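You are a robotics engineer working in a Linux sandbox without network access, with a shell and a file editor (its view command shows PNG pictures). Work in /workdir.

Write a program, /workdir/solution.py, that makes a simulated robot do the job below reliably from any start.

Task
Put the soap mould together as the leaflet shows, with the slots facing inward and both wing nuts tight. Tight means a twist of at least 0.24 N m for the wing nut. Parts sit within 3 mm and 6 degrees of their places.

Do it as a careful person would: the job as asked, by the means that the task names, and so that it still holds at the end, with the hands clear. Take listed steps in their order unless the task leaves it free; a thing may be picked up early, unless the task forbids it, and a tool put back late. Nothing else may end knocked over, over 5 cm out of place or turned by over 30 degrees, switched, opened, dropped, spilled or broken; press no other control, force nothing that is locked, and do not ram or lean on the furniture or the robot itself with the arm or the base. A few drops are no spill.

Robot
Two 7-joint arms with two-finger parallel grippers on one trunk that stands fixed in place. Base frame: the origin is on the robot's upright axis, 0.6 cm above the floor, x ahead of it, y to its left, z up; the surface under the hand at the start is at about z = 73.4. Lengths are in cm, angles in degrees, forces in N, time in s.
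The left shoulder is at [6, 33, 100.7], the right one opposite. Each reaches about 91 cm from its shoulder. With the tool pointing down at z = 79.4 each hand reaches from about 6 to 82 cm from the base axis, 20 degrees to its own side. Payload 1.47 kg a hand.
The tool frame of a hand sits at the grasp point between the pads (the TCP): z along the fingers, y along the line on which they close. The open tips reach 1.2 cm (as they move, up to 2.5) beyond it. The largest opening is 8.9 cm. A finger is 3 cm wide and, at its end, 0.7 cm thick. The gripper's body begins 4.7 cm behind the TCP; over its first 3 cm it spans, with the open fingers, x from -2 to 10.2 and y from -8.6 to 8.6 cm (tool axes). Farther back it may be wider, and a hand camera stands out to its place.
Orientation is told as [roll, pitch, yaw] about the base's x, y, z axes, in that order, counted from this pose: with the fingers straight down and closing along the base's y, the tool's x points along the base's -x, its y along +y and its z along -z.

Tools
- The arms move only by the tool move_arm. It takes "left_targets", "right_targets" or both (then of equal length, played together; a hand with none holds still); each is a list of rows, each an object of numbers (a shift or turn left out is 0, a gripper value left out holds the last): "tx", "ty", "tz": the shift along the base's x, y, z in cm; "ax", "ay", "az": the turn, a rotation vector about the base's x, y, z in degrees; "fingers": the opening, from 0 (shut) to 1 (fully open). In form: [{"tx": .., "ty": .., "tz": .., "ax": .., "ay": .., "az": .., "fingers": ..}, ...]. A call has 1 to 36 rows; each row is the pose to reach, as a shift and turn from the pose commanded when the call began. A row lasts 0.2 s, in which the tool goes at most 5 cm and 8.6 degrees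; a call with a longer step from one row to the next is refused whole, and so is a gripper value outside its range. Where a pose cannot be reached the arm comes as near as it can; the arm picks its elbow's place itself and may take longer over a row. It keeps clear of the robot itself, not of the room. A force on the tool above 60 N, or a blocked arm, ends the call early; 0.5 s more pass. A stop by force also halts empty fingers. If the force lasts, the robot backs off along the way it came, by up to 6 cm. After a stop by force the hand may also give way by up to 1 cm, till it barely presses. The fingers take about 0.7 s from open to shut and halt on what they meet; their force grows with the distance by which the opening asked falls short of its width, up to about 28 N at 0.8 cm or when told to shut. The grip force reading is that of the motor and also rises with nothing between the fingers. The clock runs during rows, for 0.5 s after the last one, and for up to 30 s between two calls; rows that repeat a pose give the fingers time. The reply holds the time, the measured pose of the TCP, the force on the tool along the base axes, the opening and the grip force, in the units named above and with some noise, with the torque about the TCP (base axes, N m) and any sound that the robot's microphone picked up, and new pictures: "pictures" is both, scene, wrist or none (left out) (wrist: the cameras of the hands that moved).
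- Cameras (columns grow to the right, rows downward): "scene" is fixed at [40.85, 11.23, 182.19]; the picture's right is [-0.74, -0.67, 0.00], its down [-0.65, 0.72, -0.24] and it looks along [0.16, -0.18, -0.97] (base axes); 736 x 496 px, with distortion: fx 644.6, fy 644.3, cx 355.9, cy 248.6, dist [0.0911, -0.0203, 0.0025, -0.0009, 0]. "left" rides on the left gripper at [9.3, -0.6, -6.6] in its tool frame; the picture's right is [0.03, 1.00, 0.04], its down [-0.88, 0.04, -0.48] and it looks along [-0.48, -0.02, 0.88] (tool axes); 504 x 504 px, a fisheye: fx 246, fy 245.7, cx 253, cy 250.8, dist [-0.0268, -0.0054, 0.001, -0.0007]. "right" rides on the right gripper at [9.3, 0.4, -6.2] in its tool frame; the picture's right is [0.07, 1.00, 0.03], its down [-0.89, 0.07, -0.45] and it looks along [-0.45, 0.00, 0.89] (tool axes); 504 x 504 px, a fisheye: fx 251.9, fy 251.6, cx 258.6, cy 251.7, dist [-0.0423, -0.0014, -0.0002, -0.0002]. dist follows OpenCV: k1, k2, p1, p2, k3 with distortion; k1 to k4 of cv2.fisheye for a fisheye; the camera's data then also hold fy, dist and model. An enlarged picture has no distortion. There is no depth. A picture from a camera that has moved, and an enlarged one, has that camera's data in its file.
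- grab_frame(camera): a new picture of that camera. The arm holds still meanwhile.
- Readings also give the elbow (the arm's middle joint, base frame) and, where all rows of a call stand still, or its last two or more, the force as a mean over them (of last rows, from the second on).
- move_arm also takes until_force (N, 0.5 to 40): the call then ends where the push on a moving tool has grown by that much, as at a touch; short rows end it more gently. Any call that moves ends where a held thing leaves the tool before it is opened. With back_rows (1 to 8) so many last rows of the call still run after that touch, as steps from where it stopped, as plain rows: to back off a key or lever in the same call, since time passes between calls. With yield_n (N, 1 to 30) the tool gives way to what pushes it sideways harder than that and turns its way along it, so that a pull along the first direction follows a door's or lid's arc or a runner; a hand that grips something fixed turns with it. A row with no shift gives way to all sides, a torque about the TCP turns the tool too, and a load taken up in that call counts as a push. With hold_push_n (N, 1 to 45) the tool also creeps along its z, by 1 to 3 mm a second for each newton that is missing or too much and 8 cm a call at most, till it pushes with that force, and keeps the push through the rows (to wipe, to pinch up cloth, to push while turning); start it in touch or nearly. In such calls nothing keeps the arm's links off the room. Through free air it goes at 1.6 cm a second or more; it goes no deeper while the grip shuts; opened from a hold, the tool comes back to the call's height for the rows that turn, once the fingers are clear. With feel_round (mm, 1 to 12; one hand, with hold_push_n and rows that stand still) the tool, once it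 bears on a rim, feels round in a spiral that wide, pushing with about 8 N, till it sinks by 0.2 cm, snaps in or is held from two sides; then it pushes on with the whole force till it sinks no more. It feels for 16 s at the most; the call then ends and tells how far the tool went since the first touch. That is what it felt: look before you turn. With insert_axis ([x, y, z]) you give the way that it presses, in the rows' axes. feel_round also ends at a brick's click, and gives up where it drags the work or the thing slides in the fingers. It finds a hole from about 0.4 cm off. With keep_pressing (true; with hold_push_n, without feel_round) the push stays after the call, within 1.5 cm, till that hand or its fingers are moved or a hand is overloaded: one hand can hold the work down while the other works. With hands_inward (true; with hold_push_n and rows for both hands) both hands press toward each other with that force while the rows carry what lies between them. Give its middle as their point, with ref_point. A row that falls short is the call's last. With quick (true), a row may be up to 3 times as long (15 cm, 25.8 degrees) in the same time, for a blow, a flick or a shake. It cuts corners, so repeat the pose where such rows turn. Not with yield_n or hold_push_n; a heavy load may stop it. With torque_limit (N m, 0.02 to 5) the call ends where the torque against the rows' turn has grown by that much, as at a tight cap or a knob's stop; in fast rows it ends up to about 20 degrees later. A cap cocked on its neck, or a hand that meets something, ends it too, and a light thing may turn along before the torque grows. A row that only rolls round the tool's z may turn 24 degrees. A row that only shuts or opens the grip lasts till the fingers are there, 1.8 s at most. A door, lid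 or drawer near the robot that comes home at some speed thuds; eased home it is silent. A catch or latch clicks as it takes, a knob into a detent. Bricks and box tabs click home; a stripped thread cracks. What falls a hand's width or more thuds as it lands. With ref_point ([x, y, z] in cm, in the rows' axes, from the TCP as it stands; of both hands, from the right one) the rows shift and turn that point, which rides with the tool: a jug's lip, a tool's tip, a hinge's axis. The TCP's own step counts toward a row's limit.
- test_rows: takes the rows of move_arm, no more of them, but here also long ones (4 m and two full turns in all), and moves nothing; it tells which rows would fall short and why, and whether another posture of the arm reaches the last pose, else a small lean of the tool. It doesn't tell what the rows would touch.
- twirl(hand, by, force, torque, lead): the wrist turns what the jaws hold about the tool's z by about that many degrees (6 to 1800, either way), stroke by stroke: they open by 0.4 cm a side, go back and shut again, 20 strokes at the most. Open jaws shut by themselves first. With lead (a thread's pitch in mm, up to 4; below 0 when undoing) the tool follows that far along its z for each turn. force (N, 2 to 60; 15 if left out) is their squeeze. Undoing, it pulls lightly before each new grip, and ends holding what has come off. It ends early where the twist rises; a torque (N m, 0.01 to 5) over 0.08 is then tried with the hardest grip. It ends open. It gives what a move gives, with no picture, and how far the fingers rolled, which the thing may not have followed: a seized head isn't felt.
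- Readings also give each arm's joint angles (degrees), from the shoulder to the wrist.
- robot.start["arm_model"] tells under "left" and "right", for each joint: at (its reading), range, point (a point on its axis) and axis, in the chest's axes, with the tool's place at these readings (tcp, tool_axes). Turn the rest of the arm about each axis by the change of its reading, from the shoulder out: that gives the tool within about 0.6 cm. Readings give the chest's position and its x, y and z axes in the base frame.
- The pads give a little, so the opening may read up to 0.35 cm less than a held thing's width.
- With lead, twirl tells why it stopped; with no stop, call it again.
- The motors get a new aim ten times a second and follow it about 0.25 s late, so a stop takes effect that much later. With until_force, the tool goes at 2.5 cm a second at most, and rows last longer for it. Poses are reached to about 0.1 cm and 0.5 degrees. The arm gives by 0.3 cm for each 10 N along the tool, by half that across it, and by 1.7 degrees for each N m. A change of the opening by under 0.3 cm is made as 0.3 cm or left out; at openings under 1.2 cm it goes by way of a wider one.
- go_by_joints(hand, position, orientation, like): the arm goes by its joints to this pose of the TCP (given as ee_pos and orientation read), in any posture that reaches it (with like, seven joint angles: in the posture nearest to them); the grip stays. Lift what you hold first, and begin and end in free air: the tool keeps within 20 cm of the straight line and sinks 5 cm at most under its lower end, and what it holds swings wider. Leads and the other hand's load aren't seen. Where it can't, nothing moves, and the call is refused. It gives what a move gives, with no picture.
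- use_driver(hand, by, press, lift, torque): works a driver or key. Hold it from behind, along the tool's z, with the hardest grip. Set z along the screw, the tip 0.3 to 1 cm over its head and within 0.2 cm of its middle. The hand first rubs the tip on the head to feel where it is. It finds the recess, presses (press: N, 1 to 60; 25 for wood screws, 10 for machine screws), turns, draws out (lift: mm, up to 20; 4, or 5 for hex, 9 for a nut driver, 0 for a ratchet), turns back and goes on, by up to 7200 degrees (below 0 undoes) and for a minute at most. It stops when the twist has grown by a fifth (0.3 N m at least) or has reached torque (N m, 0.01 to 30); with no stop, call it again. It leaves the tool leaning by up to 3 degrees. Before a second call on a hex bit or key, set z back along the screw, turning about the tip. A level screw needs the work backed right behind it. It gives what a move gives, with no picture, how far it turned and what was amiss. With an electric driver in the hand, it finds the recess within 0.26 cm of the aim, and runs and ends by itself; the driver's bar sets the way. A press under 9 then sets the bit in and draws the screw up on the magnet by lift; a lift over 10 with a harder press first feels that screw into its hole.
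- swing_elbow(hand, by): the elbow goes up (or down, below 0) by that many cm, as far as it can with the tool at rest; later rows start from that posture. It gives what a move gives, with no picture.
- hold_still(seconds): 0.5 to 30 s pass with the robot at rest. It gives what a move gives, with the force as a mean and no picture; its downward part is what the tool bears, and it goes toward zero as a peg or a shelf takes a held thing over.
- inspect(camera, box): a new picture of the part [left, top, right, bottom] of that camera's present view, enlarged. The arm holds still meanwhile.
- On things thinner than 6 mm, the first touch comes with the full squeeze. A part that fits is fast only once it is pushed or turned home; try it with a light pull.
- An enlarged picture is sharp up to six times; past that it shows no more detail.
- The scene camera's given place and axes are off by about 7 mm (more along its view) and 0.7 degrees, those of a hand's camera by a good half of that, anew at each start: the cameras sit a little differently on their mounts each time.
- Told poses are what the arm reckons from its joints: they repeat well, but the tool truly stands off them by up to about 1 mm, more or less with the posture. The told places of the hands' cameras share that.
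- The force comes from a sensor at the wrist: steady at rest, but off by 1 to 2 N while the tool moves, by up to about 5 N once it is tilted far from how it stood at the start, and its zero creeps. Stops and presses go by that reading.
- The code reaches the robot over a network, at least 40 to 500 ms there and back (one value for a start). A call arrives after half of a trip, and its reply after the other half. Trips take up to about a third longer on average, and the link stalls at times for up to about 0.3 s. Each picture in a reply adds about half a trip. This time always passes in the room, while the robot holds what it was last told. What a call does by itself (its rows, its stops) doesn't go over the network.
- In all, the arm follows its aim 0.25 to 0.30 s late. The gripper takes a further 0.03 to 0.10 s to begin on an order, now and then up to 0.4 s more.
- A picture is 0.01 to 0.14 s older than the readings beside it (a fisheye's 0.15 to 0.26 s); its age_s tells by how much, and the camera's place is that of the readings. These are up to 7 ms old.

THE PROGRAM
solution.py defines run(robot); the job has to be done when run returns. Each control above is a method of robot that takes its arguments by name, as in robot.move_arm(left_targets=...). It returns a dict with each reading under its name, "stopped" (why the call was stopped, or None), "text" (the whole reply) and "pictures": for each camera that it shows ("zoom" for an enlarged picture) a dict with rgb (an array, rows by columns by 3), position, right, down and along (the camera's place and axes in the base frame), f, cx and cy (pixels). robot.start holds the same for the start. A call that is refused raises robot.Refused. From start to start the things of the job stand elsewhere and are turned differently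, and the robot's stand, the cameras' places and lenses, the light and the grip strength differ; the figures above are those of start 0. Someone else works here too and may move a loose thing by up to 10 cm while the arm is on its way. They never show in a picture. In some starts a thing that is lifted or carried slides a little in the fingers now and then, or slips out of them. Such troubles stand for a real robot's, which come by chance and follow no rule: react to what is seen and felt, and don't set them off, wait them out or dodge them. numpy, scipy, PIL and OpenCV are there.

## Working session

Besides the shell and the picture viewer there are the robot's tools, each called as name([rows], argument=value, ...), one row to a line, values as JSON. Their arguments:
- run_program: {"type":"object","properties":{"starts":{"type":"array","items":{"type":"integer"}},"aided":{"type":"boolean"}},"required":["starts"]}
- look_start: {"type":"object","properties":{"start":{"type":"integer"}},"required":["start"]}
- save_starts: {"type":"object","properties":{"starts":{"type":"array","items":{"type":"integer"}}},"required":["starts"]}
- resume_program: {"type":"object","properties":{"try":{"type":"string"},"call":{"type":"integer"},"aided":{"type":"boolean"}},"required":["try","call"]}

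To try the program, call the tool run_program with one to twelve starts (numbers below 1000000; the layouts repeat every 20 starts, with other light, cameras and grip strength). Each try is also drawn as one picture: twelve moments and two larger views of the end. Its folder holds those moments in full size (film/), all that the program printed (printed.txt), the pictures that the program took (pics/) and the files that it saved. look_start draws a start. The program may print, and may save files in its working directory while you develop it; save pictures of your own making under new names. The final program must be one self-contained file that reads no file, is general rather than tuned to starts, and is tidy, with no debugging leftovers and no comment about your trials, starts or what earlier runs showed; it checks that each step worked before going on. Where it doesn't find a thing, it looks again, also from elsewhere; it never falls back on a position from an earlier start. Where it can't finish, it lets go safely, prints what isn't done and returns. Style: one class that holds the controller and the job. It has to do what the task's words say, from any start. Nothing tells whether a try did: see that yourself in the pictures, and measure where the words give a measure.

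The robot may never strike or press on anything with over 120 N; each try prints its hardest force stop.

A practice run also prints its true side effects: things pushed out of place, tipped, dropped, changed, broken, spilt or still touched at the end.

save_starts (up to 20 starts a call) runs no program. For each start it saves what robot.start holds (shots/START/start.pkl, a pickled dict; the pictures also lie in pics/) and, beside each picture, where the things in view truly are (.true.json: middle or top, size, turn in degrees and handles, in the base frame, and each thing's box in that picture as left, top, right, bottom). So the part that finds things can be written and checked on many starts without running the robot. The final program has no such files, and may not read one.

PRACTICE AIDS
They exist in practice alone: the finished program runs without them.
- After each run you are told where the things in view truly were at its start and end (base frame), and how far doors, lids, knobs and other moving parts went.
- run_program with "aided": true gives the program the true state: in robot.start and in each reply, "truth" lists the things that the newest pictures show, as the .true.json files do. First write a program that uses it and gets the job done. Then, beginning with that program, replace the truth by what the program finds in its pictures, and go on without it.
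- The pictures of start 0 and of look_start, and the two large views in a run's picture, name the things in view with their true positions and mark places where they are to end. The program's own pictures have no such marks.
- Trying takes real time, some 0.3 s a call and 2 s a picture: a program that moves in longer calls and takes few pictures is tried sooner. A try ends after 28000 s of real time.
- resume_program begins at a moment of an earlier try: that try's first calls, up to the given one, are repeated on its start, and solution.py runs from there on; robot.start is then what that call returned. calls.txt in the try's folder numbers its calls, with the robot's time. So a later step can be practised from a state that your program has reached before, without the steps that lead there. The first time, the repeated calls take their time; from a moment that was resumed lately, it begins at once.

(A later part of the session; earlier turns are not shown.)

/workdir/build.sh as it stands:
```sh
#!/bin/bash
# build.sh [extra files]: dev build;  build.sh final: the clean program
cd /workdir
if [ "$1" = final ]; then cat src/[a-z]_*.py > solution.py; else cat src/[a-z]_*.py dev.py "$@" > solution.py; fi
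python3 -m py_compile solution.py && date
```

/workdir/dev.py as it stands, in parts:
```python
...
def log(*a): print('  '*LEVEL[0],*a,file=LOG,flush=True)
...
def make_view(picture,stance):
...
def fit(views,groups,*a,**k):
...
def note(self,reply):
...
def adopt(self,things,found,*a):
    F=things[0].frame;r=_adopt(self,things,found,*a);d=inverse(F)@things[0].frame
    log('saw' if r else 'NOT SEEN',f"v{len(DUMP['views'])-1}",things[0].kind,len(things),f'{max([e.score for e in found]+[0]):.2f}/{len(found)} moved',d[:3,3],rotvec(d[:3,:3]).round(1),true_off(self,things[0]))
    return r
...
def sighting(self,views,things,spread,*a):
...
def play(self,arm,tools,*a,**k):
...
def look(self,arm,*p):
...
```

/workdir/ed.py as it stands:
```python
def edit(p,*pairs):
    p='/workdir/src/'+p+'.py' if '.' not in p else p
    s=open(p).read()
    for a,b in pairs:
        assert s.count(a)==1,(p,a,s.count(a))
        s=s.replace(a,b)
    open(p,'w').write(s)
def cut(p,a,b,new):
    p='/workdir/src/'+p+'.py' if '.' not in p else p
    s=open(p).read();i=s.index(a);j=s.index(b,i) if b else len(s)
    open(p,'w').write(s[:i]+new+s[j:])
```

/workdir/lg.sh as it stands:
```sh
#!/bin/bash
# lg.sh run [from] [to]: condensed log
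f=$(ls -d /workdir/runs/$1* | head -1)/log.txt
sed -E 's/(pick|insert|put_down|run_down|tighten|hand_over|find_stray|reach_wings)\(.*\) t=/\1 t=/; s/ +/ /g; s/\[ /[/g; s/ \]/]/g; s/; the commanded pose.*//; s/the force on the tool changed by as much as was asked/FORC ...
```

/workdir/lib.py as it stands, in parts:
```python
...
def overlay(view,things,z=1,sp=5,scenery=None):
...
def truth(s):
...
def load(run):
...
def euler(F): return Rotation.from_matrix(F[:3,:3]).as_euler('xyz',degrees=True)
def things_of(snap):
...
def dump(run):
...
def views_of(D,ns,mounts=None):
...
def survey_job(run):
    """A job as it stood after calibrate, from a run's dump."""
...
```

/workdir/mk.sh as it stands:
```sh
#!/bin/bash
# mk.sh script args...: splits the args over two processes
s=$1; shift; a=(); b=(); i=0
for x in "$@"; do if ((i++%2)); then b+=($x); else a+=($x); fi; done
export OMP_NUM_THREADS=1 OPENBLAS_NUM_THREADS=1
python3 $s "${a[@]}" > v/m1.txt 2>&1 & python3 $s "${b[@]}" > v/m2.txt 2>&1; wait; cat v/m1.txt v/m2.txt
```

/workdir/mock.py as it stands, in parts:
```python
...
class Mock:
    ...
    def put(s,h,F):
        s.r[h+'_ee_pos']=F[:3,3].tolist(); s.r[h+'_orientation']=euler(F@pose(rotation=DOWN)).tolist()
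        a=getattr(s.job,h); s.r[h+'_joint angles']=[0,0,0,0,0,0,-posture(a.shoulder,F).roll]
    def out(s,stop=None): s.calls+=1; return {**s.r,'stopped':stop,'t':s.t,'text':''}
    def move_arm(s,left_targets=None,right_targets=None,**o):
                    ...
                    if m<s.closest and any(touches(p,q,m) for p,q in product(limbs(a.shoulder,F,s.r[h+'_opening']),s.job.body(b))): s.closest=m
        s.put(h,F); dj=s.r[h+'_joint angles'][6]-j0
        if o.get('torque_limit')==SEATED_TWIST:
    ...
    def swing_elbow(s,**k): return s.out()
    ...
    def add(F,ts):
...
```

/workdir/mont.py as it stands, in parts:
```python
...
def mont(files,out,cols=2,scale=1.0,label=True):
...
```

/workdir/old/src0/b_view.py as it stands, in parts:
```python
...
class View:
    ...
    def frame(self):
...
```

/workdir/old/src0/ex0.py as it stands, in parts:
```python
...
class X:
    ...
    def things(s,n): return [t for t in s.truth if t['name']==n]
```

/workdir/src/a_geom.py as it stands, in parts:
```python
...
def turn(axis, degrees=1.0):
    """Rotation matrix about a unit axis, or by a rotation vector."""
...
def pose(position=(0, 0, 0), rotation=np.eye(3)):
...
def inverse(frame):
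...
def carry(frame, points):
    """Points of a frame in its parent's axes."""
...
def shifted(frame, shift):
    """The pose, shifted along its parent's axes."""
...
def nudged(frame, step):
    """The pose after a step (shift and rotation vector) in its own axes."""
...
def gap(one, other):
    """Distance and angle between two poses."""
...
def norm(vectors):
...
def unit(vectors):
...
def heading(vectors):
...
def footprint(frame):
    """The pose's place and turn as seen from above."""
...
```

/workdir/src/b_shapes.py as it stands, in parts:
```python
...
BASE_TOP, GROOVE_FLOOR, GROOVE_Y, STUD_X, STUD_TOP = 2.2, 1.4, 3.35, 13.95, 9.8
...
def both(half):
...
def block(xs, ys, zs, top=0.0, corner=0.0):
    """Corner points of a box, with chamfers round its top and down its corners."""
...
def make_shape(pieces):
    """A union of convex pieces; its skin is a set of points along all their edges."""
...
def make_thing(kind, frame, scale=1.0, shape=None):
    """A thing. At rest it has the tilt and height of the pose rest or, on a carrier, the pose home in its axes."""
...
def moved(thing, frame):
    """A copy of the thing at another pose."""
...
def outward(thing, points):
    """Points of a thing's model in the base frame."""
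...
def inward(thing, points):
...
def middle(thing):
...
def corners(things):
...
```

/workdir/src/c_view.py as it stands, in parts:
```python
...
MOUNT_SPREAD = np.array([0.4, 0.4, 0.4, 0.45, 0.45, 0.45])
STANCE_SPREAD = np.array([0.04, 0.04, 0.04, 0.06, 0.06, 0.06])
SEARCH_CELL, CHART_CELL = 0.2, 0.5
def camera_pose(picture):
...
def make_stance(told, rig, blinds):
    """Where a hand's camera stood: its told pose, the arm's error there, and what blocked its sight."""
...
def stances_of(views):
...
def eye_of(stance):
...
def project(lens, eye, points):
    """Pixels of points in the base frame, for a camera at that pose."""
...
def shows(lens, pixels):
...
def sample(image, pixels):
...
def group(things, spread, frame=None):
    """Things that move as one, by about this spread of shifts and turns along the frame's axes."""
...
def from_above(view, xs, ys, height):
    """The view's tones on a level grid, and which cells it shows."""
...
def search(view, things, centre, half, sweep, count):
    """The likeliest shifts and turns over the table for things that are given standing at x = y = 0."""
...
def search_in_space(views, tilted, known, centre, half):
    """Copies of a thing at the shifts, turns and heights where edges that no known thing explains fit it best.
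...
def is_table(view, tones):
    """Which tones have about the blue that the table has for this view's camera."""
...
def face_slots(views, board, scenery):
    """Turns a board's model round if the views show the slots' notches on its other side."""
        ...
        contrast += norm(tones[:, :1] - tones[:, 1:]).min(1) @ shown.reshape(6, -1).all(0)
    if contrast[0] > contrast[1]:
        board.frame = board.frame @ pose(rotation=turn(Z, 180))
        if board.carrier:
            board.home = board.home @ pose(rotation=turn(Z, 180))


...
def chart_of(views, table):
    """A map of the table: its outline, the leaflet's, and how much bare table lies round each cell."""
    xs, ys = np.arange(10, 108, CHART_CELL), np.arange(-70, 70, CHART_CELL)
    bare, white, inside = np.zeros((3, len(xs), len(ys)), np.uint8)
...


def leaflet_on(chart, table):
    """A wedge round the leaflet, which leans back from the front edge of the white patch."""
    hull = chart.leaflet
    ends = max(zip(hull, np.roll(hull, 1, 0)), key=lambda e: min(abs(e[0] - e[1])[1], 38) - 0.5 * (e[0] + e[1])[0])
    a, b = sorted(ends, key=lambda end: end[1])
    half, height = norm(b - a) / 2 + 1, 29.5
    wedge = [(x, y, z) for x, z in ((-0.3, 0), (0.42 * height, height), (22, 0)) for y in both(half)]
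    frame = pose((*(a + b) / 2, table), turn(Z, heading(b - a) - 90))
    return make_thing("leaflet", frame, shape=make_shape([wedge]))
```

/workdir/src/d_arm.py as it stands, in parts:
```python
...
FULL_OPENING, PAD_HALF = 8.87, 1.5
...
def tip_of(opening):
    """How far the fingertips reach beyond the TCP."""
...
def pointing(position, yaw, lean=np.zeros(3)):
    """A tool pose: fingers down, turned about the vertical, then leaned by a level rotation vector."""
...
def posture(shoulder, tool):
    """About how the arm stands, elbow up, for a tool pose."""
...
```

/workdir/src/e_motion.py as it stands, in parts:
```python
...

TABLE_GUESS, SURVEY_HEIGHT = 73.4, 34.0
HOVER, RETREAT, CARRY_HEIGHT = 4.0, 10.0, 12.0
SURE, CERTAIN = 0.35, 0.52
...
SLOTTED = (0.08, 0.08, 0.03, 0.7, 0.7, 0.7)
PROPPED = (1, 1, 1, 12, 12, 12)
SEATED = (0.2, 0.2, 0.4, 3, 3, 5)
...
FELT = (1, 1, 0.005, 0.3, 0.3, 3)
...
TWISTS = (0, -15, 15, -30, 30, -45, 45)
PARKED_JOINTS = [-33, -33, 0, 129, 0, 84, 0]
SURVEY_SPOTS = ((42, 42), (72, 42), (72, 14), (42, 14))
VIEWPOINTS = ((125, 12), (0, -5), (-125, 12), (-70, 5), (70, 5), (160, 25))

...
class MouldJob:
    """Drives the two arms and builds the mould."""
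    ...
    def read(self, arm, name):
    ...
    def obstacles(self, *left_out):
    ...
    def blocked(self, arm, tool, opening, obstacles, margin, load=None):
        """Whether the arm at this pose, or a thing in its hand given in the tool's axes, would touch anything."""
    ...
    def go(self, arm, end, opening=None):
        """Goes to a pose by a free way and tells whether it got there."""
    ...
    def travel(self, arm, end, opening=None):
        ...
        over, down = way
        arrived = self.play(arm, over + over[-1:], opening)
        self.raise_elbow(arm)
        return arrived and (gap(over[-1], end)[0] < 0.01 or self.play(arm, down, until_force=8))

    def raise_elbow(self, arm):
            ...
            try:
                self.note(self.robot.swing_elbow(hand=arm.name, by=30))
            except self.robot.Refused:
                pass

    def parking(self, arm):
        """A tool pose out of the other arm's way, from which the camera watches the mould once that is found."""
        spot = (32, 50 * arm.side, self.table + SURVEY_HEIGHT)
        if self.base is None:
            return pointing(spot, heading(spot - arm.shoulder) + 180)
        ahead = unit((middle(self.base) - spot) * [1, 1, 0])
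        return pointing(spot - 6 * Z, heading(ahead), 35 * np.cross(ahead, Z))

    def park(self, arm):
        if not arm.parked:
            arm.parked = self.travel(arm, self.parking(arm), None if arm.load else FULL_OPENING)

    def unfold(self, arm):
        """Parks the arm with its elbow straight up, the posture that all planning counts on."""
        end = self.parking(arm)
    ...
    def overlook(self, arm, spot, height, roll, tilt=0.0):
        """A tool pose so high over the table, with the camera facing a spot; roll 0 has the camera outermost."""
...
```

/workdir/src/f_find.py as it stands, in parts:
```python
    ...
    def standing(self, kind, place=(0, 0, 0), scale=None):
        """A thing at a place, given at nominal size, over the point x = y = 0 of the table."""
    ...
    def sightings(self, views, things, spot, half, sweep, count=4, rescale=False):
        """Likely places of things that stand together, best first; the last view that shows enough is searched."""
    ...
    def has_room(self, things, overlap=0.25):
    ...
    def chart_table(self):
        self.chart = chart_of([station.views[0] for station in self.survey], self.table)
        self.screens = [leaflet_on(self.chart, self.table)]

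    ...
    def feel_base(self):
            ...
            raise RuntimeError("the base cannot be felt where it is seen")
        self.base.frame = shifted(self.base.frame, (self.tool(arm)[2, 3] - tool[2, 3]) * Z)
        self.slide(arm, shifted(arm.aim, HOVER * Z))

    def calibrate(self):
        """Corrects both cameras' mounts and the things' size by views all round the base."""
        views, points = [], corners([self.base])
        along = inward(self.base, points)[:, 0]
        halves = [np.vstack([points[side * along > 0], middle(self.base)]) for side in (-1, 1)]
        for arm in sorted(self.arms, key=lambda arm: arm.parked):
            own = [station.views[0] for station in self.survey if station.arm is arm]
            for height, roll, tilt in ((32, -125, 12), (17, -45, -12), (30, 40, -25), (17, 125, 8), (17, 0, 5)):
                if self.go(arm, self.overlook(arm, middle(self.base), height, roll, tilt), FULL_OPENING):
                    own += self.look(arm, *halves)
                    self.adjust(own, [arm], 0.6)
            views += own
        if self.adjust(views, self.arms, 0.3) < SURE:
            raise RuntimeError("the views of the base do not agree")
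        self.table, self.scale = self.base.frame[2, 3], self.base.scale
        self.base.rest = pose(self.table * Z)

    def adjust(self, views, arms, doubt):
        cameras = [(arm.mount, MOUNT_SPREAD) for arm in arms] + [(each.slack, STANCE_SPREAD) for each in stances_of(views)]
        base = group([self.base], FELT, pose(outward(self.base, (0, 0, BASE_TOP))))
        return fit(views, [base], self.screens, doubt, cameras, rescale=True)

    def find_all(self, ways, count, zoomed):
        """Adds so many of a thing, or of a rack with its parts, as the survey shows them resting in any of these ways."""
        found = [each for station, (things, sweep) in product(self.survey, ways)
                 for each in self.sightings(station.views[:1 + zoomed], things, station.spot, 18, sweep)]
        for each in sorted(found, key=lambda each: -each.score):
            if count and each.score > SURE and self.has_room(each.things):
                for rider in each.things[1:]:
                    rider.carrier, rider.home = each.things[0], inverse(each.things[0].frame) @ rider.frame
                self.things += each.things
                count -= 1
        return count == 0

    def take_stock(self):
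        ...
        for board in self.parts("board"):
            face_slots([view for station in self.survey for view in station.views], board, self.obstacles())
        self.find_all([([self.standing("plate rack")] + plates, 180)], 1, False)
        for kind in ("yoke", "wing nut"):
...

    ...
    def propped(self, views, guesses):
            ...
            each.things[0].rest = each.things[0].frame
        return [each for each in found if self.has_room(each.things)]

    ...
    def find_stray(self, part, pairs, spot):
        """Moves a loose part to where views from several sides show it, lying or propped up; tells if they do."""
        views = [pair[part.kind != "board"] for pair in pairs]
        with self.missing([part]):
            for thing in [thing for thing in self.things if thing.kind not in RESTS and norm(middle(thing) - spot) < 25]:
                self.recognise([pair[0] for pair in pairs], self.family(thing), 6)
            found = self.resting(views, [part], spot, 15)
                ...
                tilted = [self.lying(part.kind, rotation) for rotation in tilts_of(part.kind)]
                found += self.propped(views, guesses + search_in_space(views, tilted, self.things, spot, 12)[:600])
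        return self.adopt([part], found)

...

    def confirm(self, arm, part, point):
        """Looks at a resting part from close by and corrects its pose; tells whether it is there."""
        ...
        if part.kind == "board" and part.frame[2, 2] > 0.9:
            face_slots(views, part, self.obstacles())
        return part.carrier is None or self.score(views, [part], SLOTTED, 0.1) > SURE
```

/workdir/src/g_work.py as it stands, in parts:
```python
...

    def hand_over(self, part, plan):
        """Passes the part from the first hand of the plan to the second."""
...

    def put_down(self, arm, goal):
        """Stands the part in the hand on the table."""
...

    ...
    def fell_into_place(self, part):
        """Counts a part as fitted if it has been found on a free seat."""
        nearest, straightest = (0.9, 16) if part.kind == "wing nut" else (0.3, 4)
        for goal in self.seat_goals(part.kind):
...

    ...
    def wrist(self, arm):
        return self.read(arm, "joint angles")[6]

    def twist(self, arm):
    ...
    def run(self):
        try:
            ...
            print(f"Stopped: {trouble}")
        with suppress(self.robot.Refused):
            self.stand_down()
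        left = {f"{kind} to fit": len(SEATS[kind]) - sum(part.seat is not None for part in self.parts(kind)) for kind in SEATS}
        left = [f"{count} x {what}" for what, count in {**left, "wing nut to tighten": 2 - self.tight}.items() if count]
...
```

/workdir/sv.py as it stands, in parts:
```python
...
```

```bash
cd /workdir && cat > t2.py <<'EOF'
exec(open('/workdir/lib.py').read())
D=dump('runs/021_start7');V=views_of(D,range(60))
# images of the wall on planes y = const from several views
ims=[]
for y in (62,68,74):
    xs,zs=np.arange(-30,150,.5),np.arange(140,-10,-.5)
    G=np.stack(np.meshgrid(xs,[y],zs,indexing='ij'),-1)[:,0].transpose(1,0,2)
    ch=[]
    for n in (0,2,6):
        v=V[n];p=project(v.lens,eye_of(v.stance),G);ch.append(sample(v.bgr,p).mean(2)*shows(v.lens,p))
    ims.append((np.dstack(ch)*3).clip(0,255).astype(np.uint8))
ims+=[cv2.resize((V[n].bgr.astype(float)**.5*22).clip(0,255).astype(np.uint8),(360,360)) for n in (6,40,42)]
mont(ims,'v/a.png',3,1)
EOF
OMP_NUM_THREADS=1 python3 t2.py
```

```text
(no output)
```

View /workdir/v/a.png

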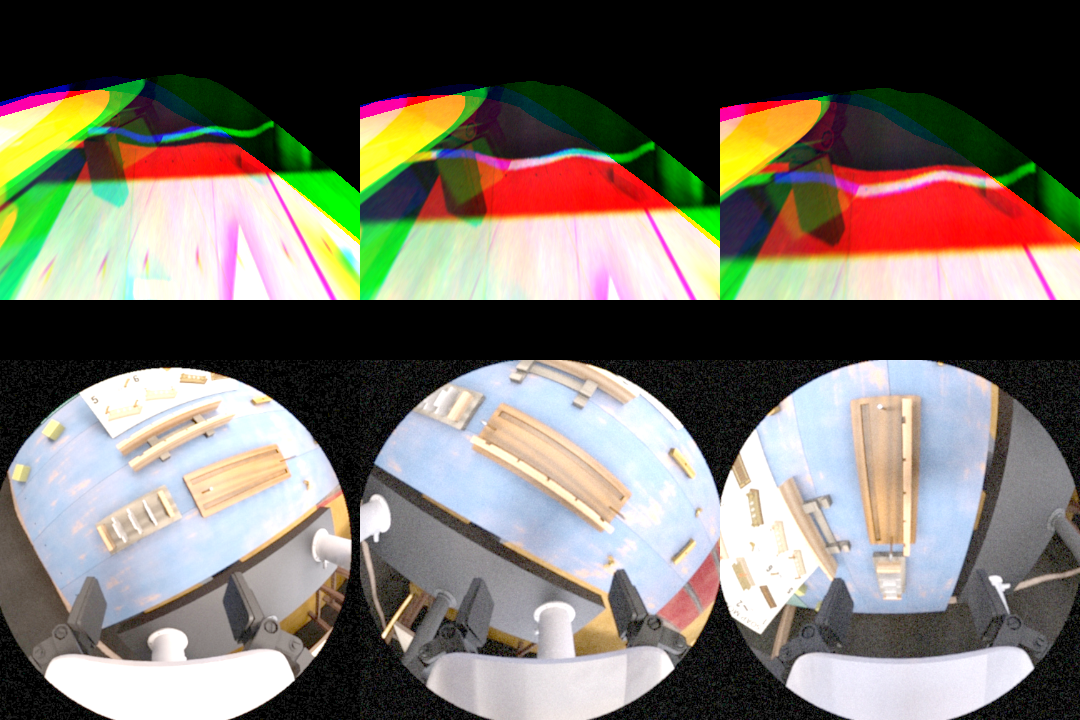

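```bash
cd /workdir && cat > t2.py <<'EOF'
exec(open('/workdir/lib.py').read())
np.set_printoptions(precision=2)
for n in range(20):
    s=pickle.load(open(f'/workdir/shots/{n}/start.pkl','rb'));p=s['pictures']['left']
    v=make_view(p,make_stance(camera_pose(p),Record(mount=np.zeros(6),blue=np.array([.4,.25])),[]))
    xs,ys=np.arange(36,50,1.),np.arange(0,100,1.)
    t,sh=from_above(v,xs,ys,74);b=(is_table(v,t)&sh)
    print(n,ys[np.flatnonzero(b.mean(0)>.3).max()],round(truth(n)[0]['centre'][1]),end='; ')
print()
D=dump('runs/021_start7');j,_=survey_job('runs/021_start7');e=[e for e in D['events'] if e['name']=='find_stray'][0]
j.things=things_of(e['before']);j.base=j.things[0];V=views_of(D,range(38,44))
part=[t for t in j.things if t.kind=='board' and t.frame[2,3]>80][0]
with j.missing([part]):
  for g in j.seat_goals('board'):
    b=moved(part,g.frame);print(j.has_room([b],.7),j.has_room([b]))
    for doubt in (.45,.2):
        s=j.sighting(V[::2],[b],PROPPED,doubt);print(s.score,middle(s.things[0])-middle(b),euler(s.things[0].frame),j.has_room(s.things))
EOF
OMP_NUM_THREADS=1 python3 t2.py; ./lg.sh 021_start4 1 20;  python3 sv.py runs/021_start4 4 0.65 16 17 18 19 20 21 26 27
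```

```text
0 61.0 -6; 1 62.0 -5; 2 77.0 22; 3 58.0 7; 4 60.0 -3; 5 63.0 5; 6 60.0 -4; 7 56.0 -10; 8 66.0 4; 9 60.0 8; 10 72.0 15; 11 56.0 -8; 12 59.0 -4; 13 72.0 9; 14 69.0 3; 15 57.0 -8; 16 59.0 -6; 17 53.0 -11; 18 63.0 3; 19 69.0 6; 
True True
0.18455308072131743 [ 1.38  0.26 -2.54] [-9.75  0.85 87.25] False
0.07881792213948513 [-0.11  0.32  0.78] [ 2.91 -0.18 88.12] True
True True
0.576195438771375 [-0.1   0.04 -0.45] [ -2.08   0.2  -91.99] False
0.5764347125542959 [-0.1   0.04 -0.45] [ -2.08   0.2  -91.99] False
1: take_stock() t=0 call=0
2: find_base() t=63 call=48
3: find_base -> None base<[44.76 -4.24 73.47][-.2 .1 80.4]> 1.019
4: feel_base() t=63 call=48
5: ! 53 stopped in row 13 (right hand): FORCE
6: play short <[44.76 -4.24 74.64][. . -143.4]> at <[44.75 -4.23 79.18][.2 .2 -143.4]> [-.1 -.1 .5] [10.4 20.3 26.4 125.3 -15.1 37.2 10.9]
7: feel_base -> None base<[44.76 -4.24 74.51][-.2 .1 80.4]>
8: calibrate() t=86 call=54
9: adjust -> .343 
10: adjust -> .481 
11: adjust -> .505 
12: adjust -> .392 
13: adjust -> .465 
14: adjust -> .347 
15: adjust -> .408 
16: adjust -> .429 
17: adjust -> .421 
18: adjust -> .429 
19: adjust -> .443 
20: calibrate -> None table 74.58 scale .9890 [-.86 -.14 .3 .08 .97 .32] [.18 -.59 -.47 -.21 .36 .21] base<[44.69 -3.48 74.58][. .8 80.6]>
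```

View /workdir/v/a.png

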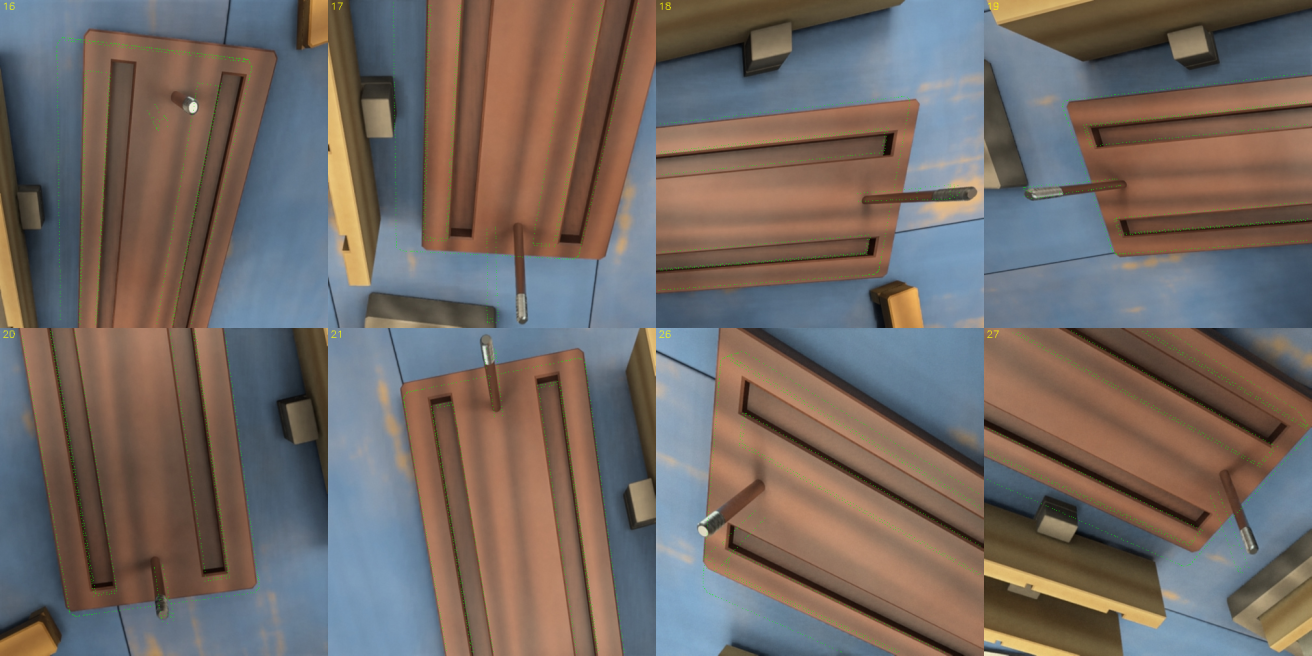

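```bash
cd /workdir && python3 - <<'EOF'
from ed import *
edit('g_work',('''        return self.read(arm, "joint angles")[6]
''','''        """The last joint's angle, counted clockwise."""
        return -arm.side * self.read(arm, "joint angles")[6]
'''))
edit('c_view',('np.arange(-70, 70, CHART_CELL)','np.arange(-76, 76, CHART_CELL)'),
('''    if contrast[0] > contrast[1]:
        board.frame = board.frame @ pose(rotation=turn(Z, 180))
        if board.carrier:
            board.home = board.home @ pose(rotation=turn(Z, 180))
''','''    if contrast[0] > contrast[1]:
        board.frame = board.frame @ pose(rotation=turn(Z, 180))
'''))
cut('c_view','def leaflet_on',None,'''def leaflet_on(chart, table):
    """A wedge round the leaflet, which leans back from the front edge of the white patch."""
    a, b = side_of(chart.leaflet, -X, 38)
    half, height = norm(b - a) / 2 + 1, 29.5
    wedge = [(x, y, z) for x, z in ((-0.3, 0), (0.42 * height, height), (22, 0)) for y in both(half)]
    return make_thing("leaflet", pose((*(a + b) / 2, table), turn(Z, heading(b - a) - 90)), shape=make_shape([wedge]))


def wall_beside(chart, table):
    """A slab for the wall that runs past the table's left end, a good hand's width from it."""
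    a, b = side_of(chart.edge, Y, 50)
    slab = block((-90, 50), (9, 29), (0, 80))
    return make_thing("wall", pose((*(a + b) / 2, table), turn(Z, heading(b - a))), shape=make_shape([slab]))


def side_of(outline, way, length):
    """The ends, from left to right as seen from within, of an outline's side that faces this way and is about so long."""
    along = np.cross(way, Z)[:2]
    ends = max(zip(outline, np.roll(outline, 1, 0)),
               key=lambda ends: min(abs((ends[0] - ends[1]) @ along), length) + (ends[0] + ends[1]) @ way[:2] / 2)
    return sorted(ends, key=lambda end: end @ along)


''')
cut('e_motion','    def parking','    def park(','''    def parking(self, arm):
        """A tool pose out of the other arm's way, from which the camera watches the mould once that is found."""
        if self.base is None:
            spot = (34, 42 * arm.side, self.table + SURVEY_HEIGHT)
            return pointing(spot, heading(spot - arm.shoulder) + 180)
        for y in range(50, 30, -3):
            spot = (32, y * arm.side, self.table + WATCH_HEIGHT)
            ahead = unit((middle(self.base) - spot) * [1, 1, 0])
            tool = pointing(spot, heading(ahead), 35 * np.cross(ahead, Z))
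            if not self.blocked(arm, tool, FULL_OPENING, self.screens, 2.5):
                break
        return tool

''')
edit('e_motion',('TABLE_GUESS, SURVEY_HEIGHT = 73.4, 34.0','TABLE_GUESS, SURVEY_HEIGHT, WATCH_HEIGHT = 73.4, 34.0, 28.0'),
('PROPPED = ','RACKED = (0.5, 0.08, 0.03, 0.7, 0.3, 0.7)\nPROPPED = '),
('PARKED_JOINTS = [-33, -33, 0, 129, 0, 84, 0]','PARKED_JOINTS = [-18, -33, 0, 129, 0, 84, 0]'),
('''        arrived = self.play(arm, over + over[-1:], opening)
''','''        arrived = self.play(arm, over + over[-1:], opening)
        if "blocked" in (self.reading["stopped"] or ""):
            raise RuntimeError(f"the {arm.name} arm has met something on its way")
'''))
edit('f_find',('[leaflet_on(self.chart, self.table)]','[leaflet_on(self.chart, self.table), wall_beside(self.chart, self.table)]'),
('''        self.base.frame = shifted(self.base.frame, (self.tool(arm)[2, 3] - tool[2, 3]) * Z)
''','''        self.table = self.base.frame[2, 3] = self.tool(arm)[2, 3] - tip_of(0) - BASE_TOP
'''),
('''            face_slots([view for station in self.survey for view in station.views], board, self.obstacles())
''','''            self.see_board([view for station in self.survey for view in station.views], board)
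'''),
('''            face_slots(views, part, self.obstacles())
''','''            return self.see_board(views, part)
'''),
('''    def confirm(self''','''    def see_board(self, views, board):
        """Finds how far an upright board is shifted lengthwise and on which side its slots are; tells if it shows."""
        guesses = [board.frame @ pose(0.6 * k * X, turn(Z, spin)) for k, spin in product(range(-3, 4), (0, 180))]
        with self.missing([board]):
            seen = self.adopt([board], [self.sighting(views, [moved(board, frame)], RACKED, 0.2, frame) for frame in guesses])
        face_slots(views, board, self.obstacles())
        if board.carrier:
            home = footprint(inverse(board.carrier.frame) @ board.frame)
            board.home = shifted(home, board.home[2, 3] * Z)
        return seen

    def confirm(self'''))
cut('f_find','    def calibrate','    def find_all','''    def calibrate(self):
        """Corrects both cameras' mounts and the things' size by views all round the base."""
        views, points = [], corners([self.base])
        along = inward(self.base, points)[:, 0]
        halves = [np.vstack([points[side * along > 0], middle(self.base)]) for side in (-1, 1)]
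        for arm, (height, roll, tilt) in product(sorted(self.arms, key=lambda arm: arm.parked), ROUND_THE_BASE):
            if self.go(arm, self.overlook(arm, middle(self.base), height, roll, tilt), FULL_OPENING):
                fresh = self.look(arm, *halves)
                if self.register(fresh):
                    views += fresh
                    self.adjust(views)
        if self.adjust(views + [station.views[0] for station in self.survey]) < SURE:
            raise RuntimeError("the views of the base do not agree")

    def register(self, views):
        """Shifts the camera of these views to where it would see the base as they show it; tells if they do."""
        with self.missing([self.base]):
            seen = self.sightings(views, [self.standing("base")], middle(self.base), 4, 180, rescale=True)[0]
        eye, copy = eye_of(views[0].stance), seen.things[0]
        place = middle(self.base) + (eye[:3, 3] - middle(copy)) * self.base.scale / copy.scale
        views[0].stance.slack[:3] = carry(inverse(eye), place)
        return seen.score > SURE

    def adjust(self, views):
        """Fits the base, the cameras' mounts and the arm's errors to the views, and tells how well they agree."""
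        cameras = [(arm.mount, MOUNT_SPREAD) for arm in self.arms] + [(each.slack, STANCE_SPREAD) for each in stances_of(views)]
        base = group([self.base], FELT, pose(outward(self.base, (0, 0, BASE_TOP))))
        support = fit(views, [base], self.screens, 0.25, cameras, rescale=True)
        self.table, self.scale = self.base.frame[2, 3], self.base.scale
        self.base.rest = pose(self.table * Z)
        return support

''')
EOF
cat > t3.py <<'EOF'
# calibration replay with extra mount errors
exec(open('/workdir/lib.py').read())
np.set_printoptions(precision=2)
for run in sys.argv[1:]:
  D=dump(run);e=next(e for e in D['events'] if e['name']=='calibrate');T=truth(int(run.split('start')[1]));tb=[t for t in T if t['name']=='mould base'][0]
  for seed in range(2):
    rng=np.random.default_rng(seed+int(run.split('start')[1]));E={h:rng.normal(0,.4,6)*seed for h in('left','right')}
    j=MouldJob.__new__(MouldJob);M=dict(left=np.zeros(6),right=np.zeros(6));j.arms=[Record(mount=m) for m in M.values()]
    V=views_of(D,range(e['views'][1]),M)
    for st,h in {id(v.stance):(v.stance,v.hand) for v in V}.values(): st.told=nudged(st.told,E[h])
    j.table,j.scale,j.things=73.4,1.,[];j.survey=[Record(spot=s,views=V[2*k:2*k+2]) for k,s in enumerate([(x,y*s) for s in (1,-1) for x,y in SURVEY_SPOTS])]
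    j.chart_table();j.find_base();j.table=j.base.frame[2,3]=tb['foot_top_z'][0];t0=time.time();views=[];sc=[]
    _s=j.sightings
    def s(*a,**k): r=_s(*a,**k);sc.append(r[0].score);return r
    j.sightings=s
    for st in stances_of(V[16:]):
        fresh=[v for v in V if v.stance is st]
        if len(fresh)==2 and j.register(fresh): views+=fresh;j.adjust(views)
    r=j.adjust(views+V[:16:2])
    print(run[5:],seed,f'{r:.2f}',middle(j.base)[:2]-tb['centre'][:2],f"{j.scale-tb['size'][0]/33:.4f} {j.table-tb['foot_top_z'][0]:.2f}",np.array(sc),f'{time.time()-t0:.0f}s',j.screens[1].frame[:2,3].round(),euler(j.screens[1].frame)[2].round(),flush=True)
EOF
./mk.sh t3.py runs/021_start{4,1,7,10} runs/020_start{6,13}
```

```text
021_start4 0 0.73 [0.04 0.09] -0.0000 0.08 [0.69 0.71 0.73 0.75 0.74 0.77 0.69 0.7  0.74 0.35] 15s [62. 62.] -7.0
021_start4 1 0.73 [0.04 0.09] -0.0001 0.09 [0.69 0.71 0.73 0.75 0.74 0.77 0.79 0.7  0.74 0.35] 15s [62. 60.] -4.0
021_start7 0 0.71 [-0.04 -0.02] 0.0006 0.04 [0.63 0.69 0.67 0.69 0.67 0.78 0.8  0.72 0.77 0.72] 15s [56. 56.] -2.0
021_start7 1 0.72 [-0.04 -0.02] 0.0008 0.02 [0.63 0.69 0.67 0.69 0.67 0.78 0.8  0.72 0.77 0.72] 15s [56. 56.] 1.0
020_start6 0 0.78 [-0.01 -0.03] -0.0016 0.03 [0.77 0.8  0.76 0.77 0.76 0.74 0.8  0.75 0.81 0.76] 16s [67. 58.] -4.0
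020_start6 1 0.78 [-0.01 -0.03] -0.0015 0.03 [0.77 0.8  0.76 0.77 0.76 0.74 0.8  0.75 0.81 0.76] 16s [67. 60.] -4.0
021_start1 0 0.74 [-0.01  0.01] -0.0017 0.04 [0.66 0.77 0.75 0.32 0.72 0.75 0.75 0.71 0.8  0.69] 16s [73. 62.] -6.0
021_start1 1 0.74 [0.01 0.  ] -0.0014 0.04 [0.66 0.77 0.75 0.64 0.72 0.75 0.75 0.71 0.8  0.69] 17s [73. 60.] -6.0
021_start10 0 0.71 [ 0.06 -0.01] -0.0014 0.05 [0.71 0.74 0.58 0.72 0.68 0.65 0.79 0.71 0.63 0.74] 16s [65. 76.] 0.0
021_start10 1 0.71 [ 0.06 -0.01] -0.0013 0.02 [0.71 0.74 0.58 0.72 0.67 0.65 0.79 0.71 0.63 0.74] 15s [64. 76.] 0.0
020_start13 0 0.77 [-0.07  0.03] -0.0000 0.03 [0.65 0.77 0.75 0.76 0.71 0.79 0.82 0.83 0.79 0.78] 16s [66. 76.] 0.0
020_start13 1 0.77 [-0.08  0.02] -0.0000 0.05 [0.65 0.77 0.75 0.76 0.71 0.79 0.82 0.83 0.79 0.78] 16s [66. 76.] 0.0
```

```bash
cd /workdir && python3 - <<'EOF'
from ed import *
edit('f_find',('''            seen = self.sightings(views, [self.standing("base")], middle(self.base), 4, 180, rescale=True)[0]
''','''            seen = max((self.sightings(each, [self.standing("base")], middle(self.base), 4, 180, 3, rescale=True)[0]
                        for each in (views, views[::-1])), key=lambda each: each.score)
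'''),('        return seen.score > SURE\n','        return seen.score > SURE + 0.1\n'),
('for station in self.survey]) < SURE:','for station in self.survey]) < SURE + 0.1:'),
('''        views = [pair[part.kind != "board"] for pair in pairs]
''','''        wide, close = map(list, zip(*pairs))
        views = wide * (part.kind == "board") + close
'''),
('self.recognise([pair[0] for pair in pairs], self.family(thing), 6)','self.recognise(wide + close, self.family(thing), 6)'),
('search_in_space(views, tilted','search_in_space(views[:len(pairs)], tilted'),
('return [each for each in found if self.has_room(each.things)]','return [each for each in found if self.has_room(each.things, 0.5)]'))
edit('e_motion',('VIEWPOINTS = ','ROUND_THE_BASE = ((32, -125, 12), (17, -45, -12), (30, 40, -25), (17, 125, 8), (17, 0, 5))\nVIEWPOINTS = '))
EOF
cat > t2.py <<'EOF'
exec(open('/workdir/lib.py').read())
np.set_printoptions(precision=2)
print([[t for t in truth(n) if t['name']=='mould base'][0]['foot_top_z'][0] for n in (1,4,7,10)])
D=dump('runs/021_start7');j,_=survey_job('runs/021_start7');e=[e for e in D['events'] if e['name']=='find_stray'][0]
j.things=things_of(e['before']);j.base=j.things[0];V=views_of(D,range(38,44))
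part=[t for t in j.things if t.kind=='board' and t.frame[2,3]>80][0];t0=time.time()
print(j.find_stray(part,[V[0:2],V[2:4],V[4:6]],middle(part)),middle(part),euler(part.frame),time.time()-t0,j.base.frame[:3,3],[gap(g.frame,part.frame) for g in j.seat_goals('board')])
mont([overlay(v,j.things) for v in V],'v/a.png',3,.85)
EOF
OMP_NUM_THREADS=1 python3 t2.py; grep -h "feel_base ->" runs/021_start{1,4,7,10}/log.txt
```

```text
[74.1, 74.6, 74.0, 74.2]
True [37.32 -9.42 77.9 ] [ -2.06   0.15 -92.01] 32.53530955314636 [40.61 -9.62 73.84] [(np.float64(6.633865677002297), np.float64(179.99557829087124)), (np.float64(0.22615283514322213), np.float64(2.189299262066198))]
   feel_base -> None base<[52.37 -4.9  74.23][ -0.2  -0.5 103.6]>
   feel_base -> None base<[44.76 -4.24 74.51][-0.2  0.1 80.4]>
   feel_base -> None base<[41.01 -9.13 73.95][-0.3  0.1 88.2]>
   feel_base -> None base<[51.27 15.23 74.21][ -0.8  -0.3 111.9]>
```

```bash
cd /workdir && python3 - <<'EOF'
from ed import *
edit('g_work',('else (0.3, 4)','else (0.35, 5)'),
('        with suppress(self.robot.Refused):\n            self.stand_down()','        with suppress(RuntimeError, self.robot.Refused):\n            self.stand_down()'))
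edit('e_motion',('''            try:
                self.note(self.robot.swing_elbow(hand=arm.name, by=30))
            except self.robot.Refused:
                pass
''','''            with suppress(self.robot.Refused):
                self.note(self.robot.swing_elbow(hand=arm.name, by=30))
'''))
edit('dev.py',("""f'{max([e.score for e in found]+[0]):.2f}/{len(found)} moved'""","""f'{max([e.score for e in found]+[0]):.2f}/{len(found)}'+(f" flip {max([0]+[e.score for e in found if e.things[0].frame[:3,1]@things[0].frame[:3,1]<0]):.2f}" if things[0].kind=='board' else '')+' moved'"""))
EOF
cat > sm.py <<'EOF'
# sm.py RUNPREFIX: one short story per start
import sys,glob,re
for run in sorted(sum([glob.glob(f'/workdir/runs/{a}*') for a in sys.argv[1:]],[])):
    out=[];place='';tw=None;seen=set()
    for n,l in enumerate(open(run+'/log.txt'),1):
        l=re.sub(r' +',' ',l.strip()).replace('[ ','[').replace(' ]',']');l=re.sub(r'([ \[-])0\.',r'\1.',l)
        if l.startswith('calibrate ->'): out.append('cal'+last)
        elif l.startswith('adjust ->'): last=l.split()[2][:3]
        elif l.startswith('place('): out.append(l[6].upper())
        elif l.startswith('MISHAP'): out.append(f'<{n}:{l[7:]}>')
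        elif l.startswith(('hand_over(','put_down(','drag(')): out.append(l.split('(')[0][:4])
        elif l.startswith(('find_stray ->','fell_into_place -> T','sits_right -> F','pick -> F')): out.append(l.replace(' -> ','=')[:-3])
        elif l.startswith('NOT SEEN'): out.append('NS'+l.split()[2])
        elif l.startswith(('saw','seated?')):
            s=float(re.search(r' (\d?\.\d\d)[/ ]',l).group(1));v=re.search(r'v\d+',l).group(0)
            m=re.search(r'TRUE \[(.*)\]',l);e=max(abs(float(x)) for x in m.group(1).split()) if m else 0
            f=re.search(r'flip (\S+)',l)
            if s<.45 or e>.35 or f and float(f.group(1))>s-.02: out.append(f"{v}{'?' if l[1]=='e' else l.split()[2][:2]}{s:.2f}".replace('0.','.')+(f'e{e:.1f}' if e>.35 else '')+(f'f{f.group(1)}' if f else ''))
        elif l.startswith('nudge'):
            t=float(l.split()[5])
            if tw is None: tw=len(out);out.append('');mx=0
            mx=max(mx,t);out[tw]=f'T{mx:.2f}'
        elif l.startswith('tighten'): tw=None
        elif l.startswith('!') and 'force on the tool changed' not in l and 'torque' not in l:
            m=re.sub(r'^! \d+ (None )?(stopped in row \d+ )?','',l);k=re.sub(r'\d+','',m)[:40]
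            if k not in seen: seen.add(k);out.append(f'!{n}:{m[:70]}')
        elif 'Error' in l or 'Refused' in l: out.append(l[:150])
    print(run.split('/')[-1],' '.join(out))
EOF
./build.sh; ./mk.sh mock.py 7 10 11 17
```

```text
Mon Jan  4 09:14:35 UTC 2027
7 14 1 bL0 bL0 eL0 eL0 dL0 dL0 dL0 yR0 yR0 wR40>40 wR0 wR40>40 wR0 cpu 4 calls 165 near 99 AssertionError((np.float64(39.27755187059214), np.float64(-179.0423372797905))) fasten run_down fork roll play move_arm
Stopped: a nut does not run down its thread
Not done: 2 x wing nut to tighten
11 14 1 bR0 bR0 eL0 eL0 dL0 dL0 dL0 yR10 yR0 wR40>40 wR0 wR40>40 wR0 cpu 6 calls 277 near 99 
10 14 1 bL0 bL0 eL0 eL0 dL0 dL0 dL0 yR10 yR20 wR40>40 wR0 wR10>10 wR40>40 wL0 cpu 5 calls 181 near 99 AssertionError((np.float64(34.10845687463233), np.float64(178.394135776767))) fasten run_down fork roll play move_arm
17 14 1 bR0 bR0 eL10 eL0 dL10 dL10 dL10 yR10 yR10 wR40>40 wR0 wR''0>0 wR40>40 wR0 cpu 4 calls 180 near 99 AssertionError((np.float64(49.349941286604555), np.float64(-176.88597497332432))) fasten run_down roll play move_arm
```

```bash
cd /workdir && python3 - <<'EOF'
from ed import *
edit('mock.py',("-posture(a.shoulder,F).roll]","a.side*posture(a.shoulder,F).roll]"),("dj=s.r[h+'_joint angles'][6]-j0","dj=-a.side*(s.r[h+'_joint angles'][6]-j0)"))
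EOF
./mk.sh mock.py 7 10 11 17
```

```text
The mould is put together and both wing nuts are tight.
7 14 1 bL0 bL0 eL0 eL0 dL0 dL0 dL0 yR0 yR0 wR40>40 wR0 wR40>40 wR0 cpu 5 calls 234 near 99 
The mould is put together and both wing nuts are tight.
11 14 1 bR0 bR0 eL0 eL0 dL0 dL0 dL0 yR10 yR0 wR40>40 wR0 wR40>40 wR0 cpu 5 calls 233 near 99 
The mould is put together and both wing nuts are tight.
10 14 1 bL0 bL0 eL0 eL0 dL0 dL0 dL0 yR10 yR20 wR40>40 wR0 wR10>10 wR40>40 wL0 cpu 6 calls 246 near 99 
The mould is put together and both wing nuts are tight.
17 14 1 bR0 bR0 eL10 eL0 dL10 dL10 dL10 yR10 yR10 wR40>40 wR0 wR''0>0 wR40>40 wR0 cpu 6 calls 246 near 99 
```

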